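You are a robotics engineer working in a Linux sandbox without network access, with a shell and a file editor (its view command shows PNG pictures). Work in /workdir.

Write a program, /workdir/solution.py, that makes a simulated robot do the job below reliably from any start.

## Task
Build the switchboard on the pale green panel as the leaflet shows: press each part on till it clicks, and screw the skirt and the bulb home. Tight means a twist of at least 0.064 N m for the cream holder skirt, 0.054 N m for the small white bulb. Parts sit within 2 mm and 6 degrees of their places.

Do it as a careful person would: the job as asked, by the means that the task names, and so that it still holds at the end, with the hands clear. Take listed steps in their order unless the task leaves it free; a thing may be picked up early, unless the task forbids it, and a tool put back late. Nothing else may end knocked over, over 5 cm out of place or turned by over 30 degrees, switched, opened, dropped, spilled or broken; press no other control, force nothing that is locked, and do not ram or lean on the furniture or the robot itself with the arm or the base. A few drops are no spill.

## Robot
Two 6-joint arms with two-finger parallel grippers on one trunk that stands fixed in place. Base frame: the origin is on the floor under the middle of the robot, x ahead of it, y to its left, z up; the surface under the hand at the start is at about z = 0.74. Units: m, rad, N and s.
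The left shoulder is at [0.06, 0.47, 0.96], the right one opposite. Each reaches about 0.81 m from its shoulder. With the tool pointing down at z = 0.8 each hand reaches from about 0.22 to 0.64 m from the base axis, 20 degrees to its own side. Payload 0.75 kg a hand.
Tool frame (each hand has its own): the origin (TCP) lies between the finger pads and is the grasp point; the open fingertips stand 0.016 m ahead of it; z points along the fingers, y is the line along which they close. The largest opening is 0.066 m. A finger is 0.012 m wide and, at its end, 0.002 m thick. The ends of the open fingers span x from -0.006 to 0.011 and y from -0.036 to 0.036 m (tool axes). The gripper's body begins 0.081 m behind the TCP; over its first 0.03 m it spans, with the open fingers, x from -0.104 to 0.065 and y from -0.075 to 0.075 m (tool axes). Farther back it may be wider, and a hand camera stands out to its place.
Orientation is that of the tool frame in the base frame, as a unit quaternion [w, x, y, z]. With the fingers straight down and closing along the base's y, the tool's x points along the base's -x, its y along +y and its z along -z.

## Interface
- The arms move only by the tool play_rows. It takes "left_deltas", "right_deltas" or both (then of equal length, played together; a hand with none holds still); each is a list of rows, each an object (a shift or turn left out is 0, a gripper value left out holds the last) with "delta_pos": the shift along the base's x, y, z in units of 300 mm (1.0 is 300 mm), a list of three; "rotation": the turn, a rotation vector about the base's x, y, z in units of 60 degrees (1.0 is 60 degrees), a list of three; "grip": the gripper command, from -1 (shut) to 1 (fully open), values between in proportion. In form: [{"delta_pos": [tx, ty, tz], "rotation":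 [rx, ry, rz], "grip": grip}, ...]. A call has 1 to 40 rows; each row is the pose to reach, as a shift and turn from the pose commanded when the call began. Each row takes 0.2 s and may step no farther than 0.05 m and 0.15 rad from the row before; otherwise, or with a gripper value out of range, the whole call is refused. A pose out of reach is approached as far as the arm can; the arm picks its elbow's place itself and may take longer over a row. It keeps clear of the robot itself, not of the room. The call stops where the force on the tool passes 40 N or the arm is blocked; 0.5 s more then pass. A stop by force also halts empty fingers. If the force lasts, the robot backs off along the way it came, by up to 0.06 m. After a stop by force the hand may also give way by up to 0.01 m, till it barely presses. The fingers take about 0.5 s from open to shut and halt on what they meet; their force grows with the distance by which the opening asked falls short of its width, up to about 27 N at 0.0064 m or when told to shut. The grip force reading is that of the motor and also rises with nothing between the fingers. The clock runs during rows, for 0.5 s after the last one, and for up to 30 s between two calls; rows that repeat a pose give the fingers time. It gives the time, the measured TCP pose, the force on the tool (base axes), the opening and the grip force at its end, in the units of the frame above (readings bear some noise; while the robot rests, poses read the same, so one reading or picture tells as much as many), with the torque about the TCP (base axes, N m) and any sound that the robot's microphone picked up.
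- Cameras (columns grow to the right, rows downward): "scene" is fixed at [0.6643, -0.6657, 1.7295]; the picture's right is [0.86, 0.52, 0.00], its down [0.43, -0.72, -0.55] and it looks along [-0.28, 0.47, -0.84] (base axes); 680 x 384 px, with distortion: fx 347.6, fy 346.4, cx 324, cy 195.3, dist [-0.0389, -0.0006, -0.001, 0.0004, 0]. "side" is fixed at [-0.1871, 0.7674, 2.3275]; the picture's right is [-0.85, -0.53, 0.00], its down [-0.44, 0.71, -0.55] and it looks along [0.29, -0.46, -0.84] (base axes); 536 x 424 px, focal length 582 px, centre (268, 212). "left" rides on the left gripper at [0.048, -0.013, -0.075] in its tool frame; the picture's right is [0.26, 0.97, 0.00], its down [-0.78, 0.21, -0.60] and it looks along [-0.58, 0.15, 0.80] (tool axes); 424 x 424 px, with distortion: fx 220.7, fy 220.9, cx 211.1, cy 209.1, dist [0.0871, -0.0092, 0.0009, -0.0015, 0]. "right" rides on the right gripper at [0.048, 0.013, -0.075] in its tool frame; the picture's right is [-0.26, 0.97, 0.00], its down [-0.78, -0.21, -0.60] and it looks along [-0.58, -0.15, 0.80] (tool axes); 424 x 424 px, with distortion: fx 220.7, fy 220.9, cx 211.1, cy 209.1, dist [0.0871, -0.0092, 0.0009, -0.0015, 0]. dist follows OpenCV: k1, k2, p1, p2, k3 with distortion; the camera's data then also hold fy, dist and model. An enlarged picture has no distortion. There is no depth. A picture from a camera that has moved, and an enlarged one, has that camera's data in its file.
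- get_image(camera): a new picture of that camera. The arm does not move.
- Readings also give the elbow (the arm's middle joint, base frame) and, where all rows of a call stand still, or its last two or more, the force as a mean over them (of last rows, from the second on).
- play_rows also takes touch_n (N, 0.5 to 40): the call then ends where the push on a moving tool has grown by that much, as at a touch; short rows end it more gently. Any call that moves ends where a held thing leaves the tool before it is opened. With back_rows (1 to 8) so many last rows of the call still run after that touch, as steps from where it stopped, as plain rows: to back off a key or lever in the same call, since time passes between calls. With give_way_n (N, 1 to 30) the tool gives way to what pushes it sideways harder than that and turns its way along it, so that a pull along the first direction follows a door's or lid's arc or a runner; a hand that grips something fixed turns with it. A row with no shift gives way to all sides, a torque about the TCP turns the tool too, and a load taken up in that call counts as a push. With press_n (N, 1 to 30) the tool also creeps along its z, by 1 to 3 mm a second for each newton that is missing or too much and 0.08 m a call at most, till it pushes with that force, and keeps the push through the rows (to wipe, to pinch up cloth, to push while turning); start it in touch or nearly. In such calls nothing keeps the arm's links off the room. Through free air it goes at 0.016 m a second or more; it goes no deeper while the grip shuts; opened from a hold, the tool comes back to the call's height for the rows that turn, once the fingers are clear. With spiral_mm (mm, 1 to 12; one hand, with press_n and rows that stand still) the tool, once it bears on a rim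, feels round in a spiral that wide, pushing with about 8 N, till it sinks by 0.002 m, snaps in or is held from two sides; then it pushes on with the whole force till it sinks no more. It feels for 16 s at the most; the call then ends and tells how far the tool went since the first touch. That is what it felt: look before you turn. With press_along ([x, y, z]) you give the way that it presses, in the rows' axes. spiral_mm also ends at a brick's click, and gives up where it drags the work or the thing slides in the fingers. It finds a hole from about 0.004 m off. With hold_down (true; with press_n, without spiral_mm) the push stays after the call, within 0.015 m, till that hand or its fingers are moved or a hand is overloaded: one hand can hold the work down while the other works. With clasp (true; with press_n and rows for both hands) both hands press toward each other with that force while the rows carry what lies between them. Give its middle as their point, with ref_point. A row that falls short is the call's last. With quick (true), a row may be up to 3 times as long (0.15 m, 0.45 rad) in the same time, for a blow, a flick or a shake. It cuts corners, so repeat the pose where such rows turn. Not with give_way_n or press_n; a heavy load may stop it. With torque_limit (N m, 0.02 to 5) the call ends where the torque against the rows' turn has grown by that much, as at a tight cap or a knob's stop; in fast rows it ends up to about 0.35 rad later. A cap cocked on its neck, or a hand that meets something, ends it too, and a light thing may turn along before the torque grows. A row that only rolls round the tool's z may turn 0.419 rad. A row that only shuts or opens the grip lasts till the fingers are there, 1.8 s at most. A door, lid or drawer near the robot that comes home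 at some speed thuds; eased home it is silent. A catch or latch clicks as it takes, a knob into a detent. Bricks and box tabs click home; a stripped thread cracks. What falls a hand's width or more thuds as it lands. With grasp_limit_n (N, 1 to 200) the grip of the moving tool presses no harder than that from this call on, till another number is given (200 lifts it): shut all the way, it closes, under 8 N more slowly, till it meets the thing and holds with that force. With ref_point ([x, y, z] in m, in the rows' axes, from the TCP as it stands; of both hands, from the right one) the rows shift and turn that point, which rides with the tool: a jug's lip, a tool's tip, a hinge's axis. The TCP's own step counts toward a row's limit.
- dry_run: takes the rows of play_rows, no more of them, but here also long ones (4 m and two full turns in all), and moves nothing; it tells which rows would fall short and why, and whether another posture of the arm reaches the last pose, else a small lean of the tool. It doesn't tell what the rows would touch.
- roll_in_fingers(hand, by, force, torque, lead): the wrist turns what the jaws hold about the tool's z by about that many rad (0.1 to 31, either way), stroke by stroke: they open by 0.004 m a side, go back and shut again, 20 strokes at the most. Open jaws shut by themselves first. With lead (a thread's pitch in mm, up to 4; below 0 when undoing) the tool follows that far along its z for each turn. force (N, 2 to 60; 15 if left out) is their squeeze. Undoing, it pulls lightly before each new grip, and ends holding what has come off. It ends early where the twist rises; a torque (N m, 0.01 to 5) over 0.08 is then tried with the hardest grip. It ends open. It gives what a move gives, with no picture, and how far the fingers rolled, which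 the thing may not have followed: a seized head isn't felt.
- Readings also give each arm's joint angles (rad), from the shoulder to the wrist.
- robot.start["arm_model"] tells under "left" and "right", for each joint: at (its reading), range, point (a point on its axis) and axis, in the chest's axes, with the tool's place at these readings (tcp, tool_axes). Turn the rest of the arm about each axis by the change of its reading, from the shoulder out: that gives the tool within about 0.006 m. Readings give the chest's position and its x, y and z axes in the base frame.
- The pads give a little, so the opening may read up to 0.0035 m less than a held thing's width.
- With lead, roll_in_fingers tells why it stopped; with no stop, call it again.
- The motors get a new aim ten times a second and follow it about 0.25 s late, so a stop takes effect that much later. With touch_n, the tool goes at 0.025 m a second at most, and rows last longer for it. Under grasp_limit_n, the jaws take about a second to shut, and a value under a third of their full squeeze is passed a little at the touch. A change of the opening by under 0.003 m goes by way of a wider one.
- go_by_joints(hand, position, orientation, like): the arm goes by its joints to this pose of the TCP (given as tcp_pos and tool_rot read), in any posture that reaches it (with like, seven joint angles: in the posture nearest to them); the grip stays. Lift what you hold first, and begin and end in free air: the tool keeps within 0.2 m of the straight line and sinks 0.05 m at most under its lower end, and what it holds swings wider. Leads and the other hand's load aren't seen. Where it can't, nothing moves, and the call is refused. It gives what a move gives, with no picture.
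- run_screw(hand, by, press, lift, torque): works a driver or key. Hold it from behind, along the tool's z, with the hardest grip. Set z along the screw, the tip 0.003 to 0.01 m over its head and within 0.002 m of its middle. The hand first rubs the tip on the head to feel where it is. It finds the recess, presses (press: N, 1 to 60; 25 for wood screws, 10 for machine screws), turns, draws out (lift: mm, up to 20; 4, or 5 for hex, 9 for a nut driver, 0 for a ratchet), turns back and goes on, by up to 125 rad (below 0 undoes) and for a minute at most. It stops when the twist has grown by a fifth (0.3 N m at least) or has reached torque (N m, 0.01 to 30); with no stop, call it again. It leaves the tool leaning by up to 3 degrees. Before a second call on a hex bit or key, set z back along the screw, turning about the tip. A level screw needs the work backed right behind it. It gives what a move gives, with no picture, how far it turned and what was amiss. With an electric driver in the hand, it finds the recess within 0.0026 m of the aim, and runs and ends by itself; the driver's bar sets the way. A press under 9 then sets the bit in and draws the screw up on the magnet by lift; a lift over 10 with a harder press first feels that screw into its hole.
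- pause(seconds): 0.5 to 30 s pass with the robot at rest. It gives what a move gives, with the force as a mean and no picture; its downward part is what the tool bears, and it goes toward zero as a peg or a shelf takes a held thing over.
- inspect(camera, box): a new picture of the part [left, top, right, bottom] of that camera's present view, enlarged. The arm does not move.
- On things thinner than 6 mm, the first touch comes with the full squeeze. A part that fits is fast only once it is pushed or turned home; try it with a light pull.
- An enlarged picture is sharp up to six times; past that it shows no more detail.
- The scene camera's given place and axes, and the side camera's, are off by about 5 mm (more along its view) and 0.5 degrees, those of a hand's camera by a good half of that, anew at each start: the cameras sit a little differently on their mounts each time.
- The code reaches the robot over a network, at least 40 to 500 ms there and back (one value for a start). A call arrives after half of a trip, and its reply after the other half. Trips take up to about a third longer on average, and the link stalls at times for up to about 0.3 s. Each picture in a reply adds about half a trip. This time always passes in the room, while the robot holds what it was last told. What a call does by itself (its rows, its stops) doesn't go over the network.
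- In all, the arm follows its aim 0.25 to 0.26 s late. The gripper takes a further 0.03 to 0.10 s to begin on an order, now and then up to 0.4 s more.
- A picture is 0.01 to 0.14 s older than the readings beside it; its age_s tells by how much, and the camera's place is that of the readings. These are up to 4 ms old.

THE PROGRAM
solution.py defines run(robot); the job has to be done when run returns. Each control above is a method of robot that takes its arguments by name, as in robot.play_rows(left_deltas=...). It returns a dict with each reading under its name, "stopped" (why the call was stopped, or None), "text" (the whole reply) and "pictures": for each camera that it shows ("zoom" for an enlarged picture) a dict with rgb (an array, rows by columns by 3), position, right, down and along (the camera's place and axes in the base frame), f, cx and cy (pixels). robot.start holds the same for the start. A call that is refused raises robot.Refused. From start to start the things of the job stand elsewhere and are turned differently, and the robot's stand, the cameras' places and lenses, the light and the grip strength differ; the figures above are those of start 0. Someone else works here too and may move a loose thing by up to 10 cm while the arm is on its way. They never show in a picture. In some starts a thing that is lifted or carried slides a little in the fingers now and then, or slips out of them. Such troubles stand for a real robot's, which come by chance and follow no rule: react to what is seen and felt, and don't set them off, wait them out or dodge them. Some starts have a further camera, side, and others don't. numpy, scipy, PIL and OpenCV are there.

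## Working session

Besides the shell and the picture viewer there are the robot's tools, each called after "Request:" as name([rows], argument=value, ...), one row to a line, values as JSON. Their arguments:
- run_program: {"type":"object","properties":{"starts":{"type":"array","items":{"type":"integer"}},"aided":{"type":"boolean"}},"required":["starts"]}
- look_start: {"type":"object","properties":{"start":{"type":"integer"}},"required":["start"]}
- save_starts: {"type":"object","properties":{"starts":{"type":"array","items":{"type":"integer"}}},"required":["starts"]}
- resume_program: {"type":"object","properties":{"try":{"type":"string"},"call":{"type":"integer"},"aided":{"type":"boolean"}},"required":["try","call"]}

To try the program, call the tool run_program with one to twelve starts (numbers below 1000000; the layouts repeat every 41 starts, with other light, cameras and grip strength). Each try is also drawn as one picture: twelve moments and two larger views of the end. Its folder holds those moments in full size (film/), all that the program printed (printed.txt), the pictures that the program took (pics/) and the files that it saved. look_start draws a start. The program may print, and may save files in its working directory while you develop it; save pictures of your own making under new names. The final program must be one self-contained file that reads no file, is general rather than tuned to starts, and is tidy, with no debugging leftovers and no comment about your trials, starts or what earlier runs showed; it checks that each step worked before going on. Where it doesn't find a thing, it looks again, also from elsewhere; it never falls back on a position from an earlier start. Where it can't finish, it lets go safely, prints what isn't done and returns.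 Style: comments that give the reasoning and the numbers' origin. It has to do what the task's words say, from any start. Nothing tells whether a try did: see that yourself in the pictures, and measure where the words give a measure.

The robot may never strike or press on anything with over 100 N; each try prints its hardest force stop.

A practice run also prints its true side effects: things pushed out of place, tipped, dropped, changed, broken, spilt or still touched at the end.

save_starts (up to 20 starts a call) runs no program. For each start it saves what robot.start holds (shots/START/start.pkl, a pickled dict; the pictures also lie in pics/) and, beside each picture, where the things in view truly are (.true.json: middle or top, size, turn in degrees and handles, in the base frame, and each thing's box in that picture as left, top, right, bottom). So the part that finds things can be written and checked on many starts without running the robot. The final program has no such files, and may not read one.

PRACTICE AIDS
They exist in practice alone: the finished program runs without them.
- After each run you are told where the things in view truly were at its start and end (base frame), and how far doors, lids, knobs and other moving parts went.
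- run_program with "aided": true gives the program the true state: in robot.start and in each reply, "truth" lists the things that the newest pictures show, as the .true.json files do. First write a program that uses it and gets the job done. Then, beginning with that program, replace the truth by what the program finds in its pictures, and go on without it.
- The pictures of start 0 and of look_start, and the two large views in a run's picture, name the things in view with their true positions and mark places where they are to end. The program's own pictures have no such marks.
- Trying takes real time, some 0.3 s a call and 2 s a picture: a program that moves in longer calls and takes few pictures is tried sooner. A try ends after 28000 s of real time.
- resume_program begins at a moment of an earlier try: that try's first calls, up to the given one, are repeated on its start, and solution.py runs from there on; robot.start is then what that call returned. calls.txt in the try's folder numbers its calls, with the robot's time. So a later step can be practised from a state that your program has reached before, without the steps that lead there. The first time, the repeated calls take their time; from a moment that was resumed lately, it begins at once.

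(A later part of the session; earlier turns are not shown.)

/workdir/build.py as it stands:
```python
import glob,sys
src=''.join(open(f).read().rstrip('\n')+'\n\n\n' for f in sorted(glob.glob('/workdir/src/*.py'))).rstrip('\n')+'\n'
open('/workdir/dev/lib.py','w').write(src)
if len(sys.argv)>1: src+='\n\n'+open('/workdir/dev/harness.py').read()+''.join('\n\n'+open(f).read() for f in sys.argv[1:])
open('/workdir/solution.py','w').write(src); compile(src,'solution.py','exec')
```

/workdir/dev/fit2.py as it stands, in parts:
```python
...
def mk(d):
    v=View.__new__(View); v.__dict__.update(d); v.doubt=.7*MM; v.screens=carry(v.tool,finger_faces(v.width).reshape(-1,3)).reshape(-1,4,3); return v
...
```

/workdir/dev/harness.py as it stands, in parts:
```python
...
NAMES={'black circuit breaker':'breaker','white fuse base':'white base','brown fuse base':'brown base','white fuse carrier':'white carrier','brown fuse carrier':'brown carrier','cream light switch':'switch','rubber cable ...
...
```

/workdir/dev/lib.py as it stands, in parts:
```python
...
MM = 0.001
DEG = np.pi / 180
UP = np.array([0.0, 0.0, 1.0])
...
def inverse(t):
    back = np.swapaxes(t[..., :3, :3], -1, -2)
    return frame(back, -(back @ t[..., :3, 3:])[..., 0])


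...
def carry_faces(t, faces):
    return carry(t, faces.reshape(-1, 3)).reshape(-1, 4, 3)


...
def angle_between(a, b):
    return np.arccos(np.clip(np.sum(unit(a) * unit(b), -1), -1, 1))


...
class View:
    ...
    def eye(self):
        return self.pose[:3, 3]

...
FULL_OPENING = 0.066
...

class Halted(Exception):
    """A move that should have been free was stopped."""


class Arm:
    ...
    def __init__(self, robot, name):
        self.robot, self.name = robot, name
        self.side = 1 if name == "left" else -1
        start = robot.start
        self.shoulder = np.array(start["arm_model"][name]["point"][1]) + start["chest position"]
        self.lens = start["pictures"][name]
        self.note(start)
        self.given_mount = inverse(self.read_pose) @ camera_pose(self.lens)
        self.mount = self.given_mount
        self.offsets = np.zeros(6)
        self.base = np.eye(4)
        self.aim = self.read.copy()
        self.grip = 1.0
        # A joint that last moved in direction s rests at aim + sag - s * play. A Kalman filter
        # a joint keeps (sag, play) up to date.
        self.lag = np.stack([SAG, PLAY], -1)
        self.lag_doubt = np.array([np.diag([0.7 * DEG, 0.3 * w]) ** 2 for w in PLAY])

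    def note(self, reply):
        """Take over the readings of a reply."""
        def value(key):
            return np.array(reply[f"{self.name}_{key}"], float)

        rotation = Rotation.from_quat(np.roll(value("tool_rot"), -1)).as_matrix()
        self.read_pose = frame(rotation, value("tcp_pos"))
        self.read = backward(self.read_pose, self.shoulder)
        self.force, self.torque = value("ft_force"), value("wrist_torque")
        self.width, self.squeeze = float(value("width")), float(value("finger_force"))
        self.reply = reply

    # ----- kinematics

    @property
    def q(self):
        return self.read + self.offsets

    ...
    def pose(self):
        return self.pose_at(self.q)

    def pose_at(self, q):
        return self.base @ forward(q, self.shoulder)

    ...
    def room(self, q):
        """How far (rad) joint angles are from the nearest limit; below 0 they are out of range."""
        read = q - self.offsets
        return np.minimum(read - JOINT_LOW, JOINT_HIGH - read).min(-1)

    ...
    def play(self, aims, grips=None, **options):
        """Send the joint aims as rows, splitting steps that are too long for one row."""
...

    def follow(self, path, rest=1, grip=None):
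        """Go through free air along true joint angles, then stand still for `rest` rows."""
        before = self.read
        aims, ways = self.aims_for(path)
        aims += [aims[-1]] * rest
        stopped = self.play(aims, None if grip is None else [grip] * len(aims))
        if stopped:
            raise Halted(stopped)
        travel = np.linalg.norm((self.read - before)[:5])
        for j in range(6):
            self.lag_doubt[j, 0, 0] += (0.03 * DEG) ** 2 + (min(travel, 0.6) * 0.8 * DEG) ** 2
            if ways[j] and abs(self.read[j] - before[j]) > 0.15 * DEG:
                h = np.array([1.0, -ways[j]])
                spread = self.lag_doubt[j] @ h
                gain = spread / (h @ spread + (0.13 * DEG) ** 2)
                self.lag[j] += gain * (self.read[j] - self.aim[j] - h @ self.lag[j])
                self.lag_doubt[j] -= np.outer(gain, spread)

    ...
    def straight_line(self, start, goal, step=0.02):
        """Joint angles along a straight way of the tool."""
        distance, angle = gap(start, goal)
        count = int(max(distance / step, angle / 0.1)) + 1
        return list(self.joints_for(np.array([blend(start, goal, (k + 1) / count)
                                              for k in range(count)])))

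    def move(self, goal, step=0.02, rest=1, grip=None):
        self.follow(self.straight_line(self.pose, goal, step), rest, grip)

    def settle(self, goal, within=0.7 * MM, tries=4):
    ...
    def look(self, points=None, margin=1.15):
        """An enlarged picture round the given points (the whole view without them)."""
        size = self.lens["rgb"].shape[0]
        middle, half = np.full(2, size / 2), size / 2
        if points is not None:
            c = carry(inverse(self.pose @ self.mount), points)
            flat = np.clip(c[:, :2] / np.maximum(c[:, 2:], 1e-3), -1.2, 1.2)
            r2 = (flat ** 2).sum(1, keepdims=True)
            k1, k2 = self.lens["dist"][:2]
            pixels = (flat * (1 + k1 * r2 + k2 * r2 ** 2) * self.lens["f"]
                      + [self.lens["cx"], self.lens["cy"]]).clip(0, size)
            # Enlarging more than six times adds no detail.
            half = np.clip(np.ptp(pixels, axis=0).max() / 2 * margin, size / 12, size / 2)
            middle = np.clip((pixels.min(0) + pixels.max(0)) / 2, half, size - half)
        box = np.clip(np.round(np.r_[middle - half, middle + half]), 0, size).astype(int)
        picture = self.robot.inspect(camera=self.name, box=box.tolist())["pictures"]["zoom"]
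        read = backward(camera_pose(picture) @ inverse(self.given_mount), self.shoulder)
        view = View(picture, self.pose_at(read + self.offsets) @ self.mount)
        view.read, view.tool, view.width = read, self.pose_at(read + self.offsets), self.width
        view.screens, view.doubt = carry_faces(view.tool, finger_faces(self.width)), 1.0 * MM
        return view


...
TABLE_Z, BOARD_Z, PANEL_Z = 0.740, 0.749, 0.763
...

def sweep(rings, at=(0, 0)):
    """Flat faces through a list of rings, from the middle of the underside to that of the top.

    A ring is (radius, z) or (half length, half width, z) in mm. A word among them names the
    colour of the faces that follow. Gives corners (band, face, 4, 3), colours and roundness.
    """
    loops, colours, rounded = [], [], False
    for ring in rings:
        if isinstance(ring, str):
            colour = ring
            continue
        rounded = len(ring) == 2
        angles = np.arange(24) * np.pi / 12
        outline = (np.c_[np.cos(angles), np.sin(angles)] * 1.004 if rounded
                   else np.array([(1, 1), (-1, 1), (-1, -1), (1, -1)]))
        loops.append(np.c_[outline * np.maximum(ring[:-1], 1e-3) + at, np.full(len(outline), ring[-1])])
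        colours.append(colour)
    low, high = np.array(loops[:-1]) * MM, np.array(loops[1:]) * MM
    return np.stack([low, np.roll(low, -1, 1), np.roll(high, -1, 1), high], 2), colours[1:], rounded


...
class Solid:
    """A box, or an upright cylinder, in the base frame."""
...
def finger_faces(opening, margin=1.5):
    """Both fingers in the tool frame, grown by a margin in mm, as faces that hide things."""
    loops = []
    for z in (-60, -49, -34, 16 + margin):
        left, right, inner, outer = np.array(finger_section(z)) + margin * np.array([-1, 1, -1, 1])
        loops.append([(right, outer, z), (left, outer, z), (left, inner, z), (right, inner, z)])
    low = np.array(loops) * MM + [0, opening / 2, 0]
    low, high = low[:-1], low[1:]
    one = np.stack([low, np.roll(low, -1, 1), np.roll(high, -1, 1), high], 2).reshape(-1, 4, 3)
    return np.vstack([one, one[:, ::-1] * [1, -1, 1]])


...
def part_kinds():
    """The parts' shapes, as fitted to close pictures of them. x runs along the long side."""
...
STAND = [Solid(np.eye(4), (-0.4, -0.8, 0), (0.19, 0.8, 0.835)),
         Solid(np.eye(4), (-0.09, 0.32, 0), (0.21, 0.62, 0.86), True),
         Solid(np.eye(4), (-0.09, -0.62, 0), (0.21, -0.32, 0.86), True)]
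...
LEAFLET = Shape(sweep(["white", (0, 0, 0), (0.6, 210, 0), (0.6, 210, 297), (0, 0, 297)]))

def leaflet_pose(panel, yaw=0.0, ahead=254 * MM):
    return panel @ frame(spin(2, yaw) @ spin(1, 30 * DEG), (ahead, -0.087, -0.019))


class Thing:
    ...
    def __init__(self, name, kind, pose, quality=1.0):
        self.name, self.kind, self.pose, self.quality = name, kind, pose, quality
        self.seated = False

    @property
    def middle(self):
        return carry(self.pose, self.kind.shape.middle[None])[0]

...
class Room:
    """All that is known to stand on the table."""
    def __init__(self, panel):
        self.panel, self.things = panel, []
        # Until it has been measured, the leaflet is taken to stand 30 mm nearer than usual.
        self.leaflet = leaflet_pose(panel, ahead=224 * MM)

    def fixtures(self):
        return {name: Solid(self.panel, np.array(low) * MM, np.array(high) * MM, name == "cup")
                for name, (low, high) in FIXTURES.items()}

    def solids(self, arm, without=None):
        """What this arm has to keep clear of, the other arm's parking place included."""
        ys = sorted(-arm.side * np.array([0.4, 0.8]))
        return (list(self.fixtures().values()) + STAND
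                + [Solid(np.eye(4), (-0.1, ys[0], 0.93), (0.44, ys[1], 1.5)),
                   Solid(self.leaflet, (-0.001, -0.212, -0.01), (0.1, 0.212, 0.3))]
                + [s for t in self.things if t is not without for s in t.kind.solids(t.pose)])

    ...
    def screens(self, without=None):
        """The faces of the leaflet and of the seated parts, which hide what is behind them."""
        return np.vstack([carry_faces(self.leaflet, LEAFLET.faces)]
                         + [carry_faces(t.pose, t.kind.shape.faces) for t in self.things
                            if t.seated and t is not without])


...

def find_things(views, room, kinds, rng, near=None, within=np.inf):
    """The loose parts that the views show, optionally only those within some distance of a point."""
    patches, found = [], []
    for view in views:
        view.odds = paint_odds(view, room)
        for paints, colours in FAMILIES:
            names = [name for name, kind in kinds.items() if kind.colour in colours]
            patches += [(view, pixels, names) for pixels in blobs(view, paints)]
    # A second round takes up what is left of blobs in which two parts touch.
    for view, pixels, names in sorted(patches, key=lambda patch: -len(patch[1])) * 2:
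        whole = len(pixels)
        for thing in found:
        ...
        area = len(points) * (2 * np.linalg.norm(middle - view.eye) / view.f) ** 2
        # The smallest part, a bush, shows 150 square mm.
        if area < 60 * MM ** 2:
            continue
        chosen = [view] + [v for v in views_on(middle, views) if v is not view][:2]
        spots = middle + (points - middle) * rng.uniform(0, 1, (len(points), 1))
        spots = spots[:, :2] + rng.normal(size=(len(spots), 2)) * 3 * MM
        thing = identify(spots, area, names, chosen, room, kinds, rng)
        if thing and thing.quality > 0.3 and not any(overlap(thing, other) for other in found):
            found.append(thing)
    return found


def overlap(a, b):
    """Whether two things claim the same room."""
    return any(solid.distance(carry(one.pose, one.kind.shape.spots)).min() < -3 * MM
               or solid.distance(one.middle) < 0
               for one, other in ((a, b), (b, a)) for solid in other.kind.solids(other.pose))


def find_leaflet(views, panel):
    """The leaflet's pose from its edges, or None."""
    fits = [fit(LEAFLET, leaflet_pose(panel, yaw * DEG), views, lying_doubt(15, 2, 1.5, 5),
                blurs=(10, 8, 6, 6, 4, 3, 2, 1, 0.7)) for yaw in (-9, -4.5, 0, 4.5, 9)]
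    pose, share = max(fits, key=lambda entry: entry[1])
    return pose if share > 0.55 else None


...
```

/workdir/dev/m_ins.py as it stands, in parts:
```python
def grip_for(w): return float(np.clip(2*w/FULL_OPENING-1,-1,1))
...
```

View /workdir/view/a.png

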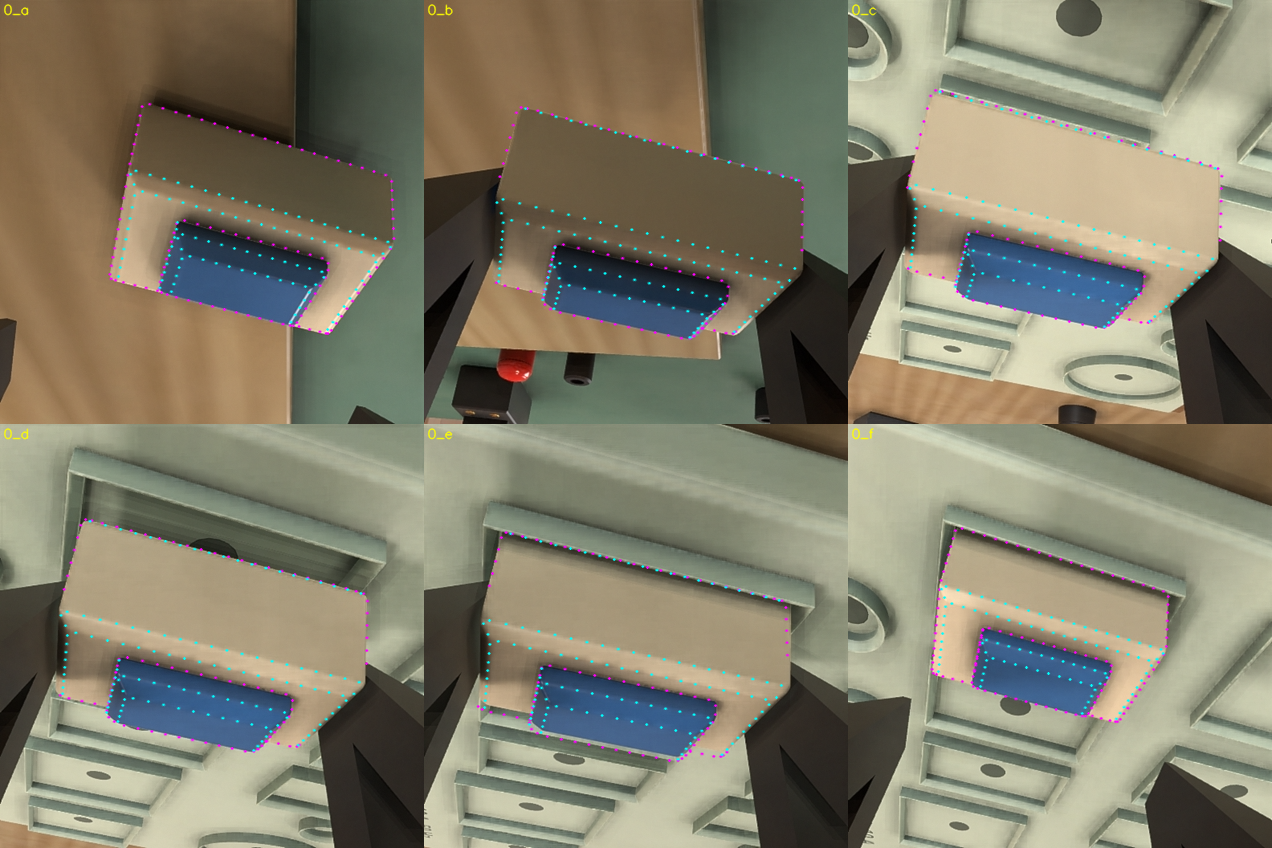

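```bash
cd /workdir && python3 - <<'EOF'
import re
def sub(f,a,b,n=1):
    s=open(f).read(); assert a in s,(f,a); open(f,'w').write(s.replace(a,b,n))
# shapes: loft helper
sub('src/d_shapes.py','''def sweep(rings, at=(0, 0)):''','''def loft(loops):
    """The flat faces (band, face, 4, 3) between loops of corners that are given in mm."""
    low, high = np.array(loops[:-1]) * MM, np.array(loops[1:]) * MM
    return np.stack([low, np.roll(low, -1, 1), np.roll(high, -1, 1), high], 2)


def sweep(rings, at=(0, 0)):''')
sub('src/d_shapes.py','''    low, high = np.array(loops[:-1]) * MM, np.array(loops[1:]) * MM
    return np.stack([low, np.roll(low, -1, 1), np.roll(high, -1, 1), high], 2), colours[1:], rounded''','''    return loft(loops), colours[1:], rounded''')
sub('src/d_shapes.py','''    low = np.array(loops) * MM + [0, opening / 2, 0]
    low, high = low[:-1], low[1:]
    one = np.stack([low, np.roll(low, -1, 1), np.roll(high, -1, 1), high], 2).reshape(-1, 4, 3)
''','''    one = loft(loops).reshape(-1, 4, 3) + [0, opening / 2, 0]
''')
sub('src/e_room.py','''

def leaflet_pose(''','''# What it hides, with 3 mm to spare and with the prop behind it.
LEAFLET_BLOCK = loft([[(back, 214, z), (-3, 214, z), (-3, -214, z), (back, -214, z)]
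                      for back, z in ((0, -4), (150, 85), (2, 301))]).reshape(-1, 4, 3)


def leaflet_pose(''')
sub('src/e_room.py','carry_faces(self.leaflet, LEAFLET.faces)','carry_faces(self.leaflet, LEAFLET_BLOCK)')
sub('src/e_room.py','''        self.seated = False
''','''        self.seated = self.examined = False
''')
sub('src/e_room.py','''    def solids(self, arm, without=None):''','''    def loose(self):
        return [thing for thing in self.things if not thing.seated]

    def move_panel(self, panel):
        """The board lies loose on the table, so the panel may shift with all that sits on it."""
        for thing in self.things:
            if thing.seated:
                thing.pose = panel @ inverse(self.panel) @ thing.pose
        self.panel = panel

    def solids(self, arm, without=None):''')
sub('src/e_room.py','''        return (list(self.fixtures().values()) + STAND
''','''        return (list(self.fixtures().values()) + STAND + self.unseen
''')
sub('src/e_room.py','''        self.leaflet = leaflet_pose(panel, ahead=224 * MM)
''','''        self.leaflet = leaflet_pose(panel, ahead=224 * MM)
        # Until the parts have been found, the room up to the top of a standing bulb is taboo.
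        self.unseen = [Solid(np.eye(4), (0, -1, 0), (1, 1, BOARD_Z + 85 * MM))]
''')
# arm: sounds, grip
sub('src/b_arm.py','''        self.lens = start["pictures"][name]
''','''        self.lens, self.sounds = start["pictures"][name], ""
''')
sub('src/b_arm.py','''        self.reply = reply

''','''        self.reply = reply
        self.listen(reply)

    def listen(self, reply):
        self.sounds += "".join(line for line in reply["text"].splitlines() if line.startswith("heard"))

''')
sub('src/b_arm.py','''        picture = self.robot.inspect(camera=self.name, box=box.tolist())["pictures"]["zoom"]
''','''        reply = self.robot.inspect(camera=self.name, box=box.tolist())
        picture = reply["pictures"]["zoom"]
        self.listen(reply)
''')
sub('src/b_arm.py','''    def follow(self, path, rest=1, grip=None):
        """Go through free air along true joint angles, then stand still for `rest` rows."""''','''    def follow(self, path, rest=1, opening=None):
        """Go through free air along true joint angles, then stand still for `rest` rows."""''')
sub('src/b_arm.py','None if grip is None else [grip] * len(aims))','None if opening is None else [grip_for(opening)] * len(aims))')
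sub('src/b_arm.py','''    def move(self, goal, step=0.02, rest=1, grip=None):
        self.follow(self.straight_line(self.pose, goal, step), rest, grip)
''','''    def move(self, goal, step=0.02, rest=1):
        self.follow(self.straight_line(self.pose, goal, step), rest)

    def open_to(self, opening, **options):
        """Move the fingers alone; 0 shuts them on what is between them."""
        self.play([self.aim] * 2, [grip_for(opening)] * 2, **options)

    def raised(self, q, height):
        """Joint angles with the tool higher. The shoulder alone does it, which always works."""
        out = np.linalg.norm((self.pose_at(q)[:3, 3] - self.shoulder)[:2])
        return q - np.eye(6)[1] * height / max(out, 0.25)
''')
sub('src/b_arm.py','''class Halted(Exception):
    """A move that should have been free was stopped."""
''','''def grip_for(opening):
    return float(np.clip(2 * opening / FULL_OPENING - 1, -1, 1))


class Trouble(Exception):
    """A step has gone wrong in a way that another try may put right."""
''')
sub('src/b_arm.py','raise Halted(stopped)','raise Trouble(stopped)')
# find: known things
sub('src/f_find.py','''def find_things(views, room, kinds, rng, near=None, within=np.inf):
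    """The loose parts that the views show, optionally only those within some distance of a point."""
    patches, found = [], []''','''def find_things(views, room, kinds, rng, near=None, within=np.inf):
    """The parts in the views that the room doesn't hold yet, optionally only those near a point."""
    patches, found = [], room.loose()
    known = len(found)''')
sub('src/f_find.py','''        if thing and thing.quality > 0.3 and not any(overlap(thing, other) for other in found):
            found.append(thing)
    return found
''','''        if thing and thing.quality > 0.2 and not any(overlap(thing, other) for other in found):
            found.append(thing)
    return found[known:]
''')
EOF
cat > dev/det0.py <<'EOF'
from fit2 import *
import lib
K=part_kinds(); rng=np.random.default_rng(0)
def check(found,truth,out=print):
    used=set(); off=[]
    for t in truth:
        n=NAMES[t['name']]; d=[np.linalg.norm(f.middle-t['centre']) for f in found]; k=int(np.argmin(d)); f=found[k]; tilt=angle_between(f.pose[:3,2],UP)/DEG
        if d[k]>.02: out('  MISSED',n,t['centre'],t['tilt']); continue
        used.add(k); dt=abs(tilt-t['tilt'])
        if f.name!=n or dt>7 or f.quality<.5 or d[k]>.009: out('  ',n,t['tilt'],'->',f.name,'%.0f q%.2f'%(tilt,f.quality),(f.middle-t['centre'])*1e3)
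    out('   others:',[(f.name,'%.0f q%.2f'%(angle_between(f.pose[:3,2],UP)/DEG,f.quality),tuple(f.middle.round(3).tolist())) for k,f in enumerate(found) if k not in used])
if __name__=='__main__':
  for r in sys.argv[1:]:
    d=pickle.load(open('/workdir/runs/%s/data.pkl'%r,'rb')); room=Room(d['P']); V=[mk(v) for v in d['survey']]
    for v in V: v.doubt=1.2*MM
    t0=time.time(); room.leaflet=find_leaflet(V,room.panel); t1=time.time(); found=find_things(V,room,K,rng); print(r,'time',t1-t0,time.time()-t1); check(found,d['truth'])
    for i in range(0,len(d['close']),3):
        t=d['close'][i][0]; vs=[mk(v) for _,v in d['close'][i:i+2]]; t0=time.time()
        f=find_things(vs,room,K,rng,np.array(t['centre']),.04); print(NAMES[t['name']],t['tilt'],[(x.name,'%.0f q%.2f'%(angle_between(x.pose[:3,2],UP)/DEG,x.quality),'%.1f'%(np.linalg.norm(x.middle-t['centre'])*1e3)) for x in f],'%.1fs'%(time.time()-t0))
EOF
python3 build.py && python3 dev/det0.py 009_start20 009_start36
```

```text
009_start20 time 1.068248987197876 25.96971893310547
   brown base 0 -> brown base 0 q0.35 [ 2.4  -0.9   1.25]
  MISSED switch [0.285, -0.16, 0.752] 90
   lamp body 90 -> lamp body 90 q0.35 [ 3.48 -0.81 -0.37]
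   outlet base 0 -> outlet base 0 q0.48 [ 3.51 -0.56  1.02]
   others: [('holder', '2 q0.49', (0.69, -0.463, 0.768)), ('bulb', '3 q0.63', (0.511, -0.458, 0.791)), ('skirt', '1 q0.42', (0.391, -0.561, 0.764))]
knob 0 [('knob', '0 q0.69', '6.0')] 0.3s
cover 12 [('cover', '12 q0.84', '4.5')] 0.7s
regulator 0 [('regulator', '0 q0.81', '4.0')] 0.8s
outlet base 0 [('outlet base', '0 q0.74', '4.1')] 0.2s
switch 90 [('switch', '90 q0.84', '3.7')] 0.6s
brown base 0 [] 1.0s
bush 0 [('bush', '0 q0.89', '2.9')] 0.3s
lamp body 90 [('lamp body', '90 q0.80', '2.6')] 1.7s
brown carrier 0 [('brown carrier', '0 q0.79', '2.5')] 0.4s
bush 0 [('bush', '0 q0.85', '2.9')] 0.3s
switch 0 [('switch', '0 q0.87', '2.3')] 0.4s
breaker 0 [('breaker', '0 q0.75', '1.9')] 0.2s
white base 0 [('white base', '0 q0.88', '2.4')] 0.6s
lens 0 [('lens', '0 q0.81', '2.2')] 0.3s
white carrier 90 [('white carrier', '90 q0.91', '1.9')] 0.8s
switch 0 [('switch', '0 q0.87', '2.1')] 0.6s
009_start36 time 0.9269943237304688 19.328289031982422
   white carrier 180 -> white carrier 10 q0.57 [-2.24 -2.82 -3.65]
  MISSED brown base [0.295, 0.547, 0.749] 0
   brown carrier 64 -> brown carrier 64 q0.21 [-1.14 -3.23  0.23]
   lamp body 0 -> lamp body 0 q0.42 [-0.82 -3.11  0.9 ]
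   regulator 0 -> regulator 0 q0.70 [-8.94 -3.01  0.08]
   outlet base 14 -> outlet base 13 q0.74 [-8.84 -2.27 -0.76]
   others: [('holder', '0 q0.45', (0.481, -0.173, 0.771)), ('bulb', '4 q0.40', (0.598, 0.044, 0.79)), ('skirt', '1 q0.33', (0.473, -0.281, 0.762))]
regulator 0 [('regulator', '0 q0.84', '9.7')] 0.6s
outlet base 14 [('outlet base', '13 q0.76', '8.8')] 0.3s
cover 0 [('cover', '0 q0.85', '8.0')] 0.5s
knob 0 [('knob', '0 q0.62', '5.7')] 0.3s
white base 0 [('white base', '0 q0.87', '4.7')] 0.6s
breaker 0 [('breaker', '0 q0.74', '2.4')] 0.2s
white carrier 180 [('white carrier', '180 q0.88', '4.6')] 0.7s
switch 0 [('switch', '0 q0.77', '2.9')] 0.4s
bush 0 [('bush', '0 q0.70', '3.1')] 0.4s
brown carrier 64 [('brown carrier', '64 q0.51', '3.5')] 0.3s
bush 0 [('bush', '0 q0.79', '2.7')] 0.3s
switch 0 [('switch', '0 q0.87', '2.4')] 0.4s
lamp body 0 [('lamp body', '0 q0.49', '3.5')] 0.3s
lens 0 [('lens', '0 q0.80', '2.9')] 0.3s
brown base 0 [('brown base', '0 q0.47', '2.1')] 0.4s
switch 0 [] 0.1s
```

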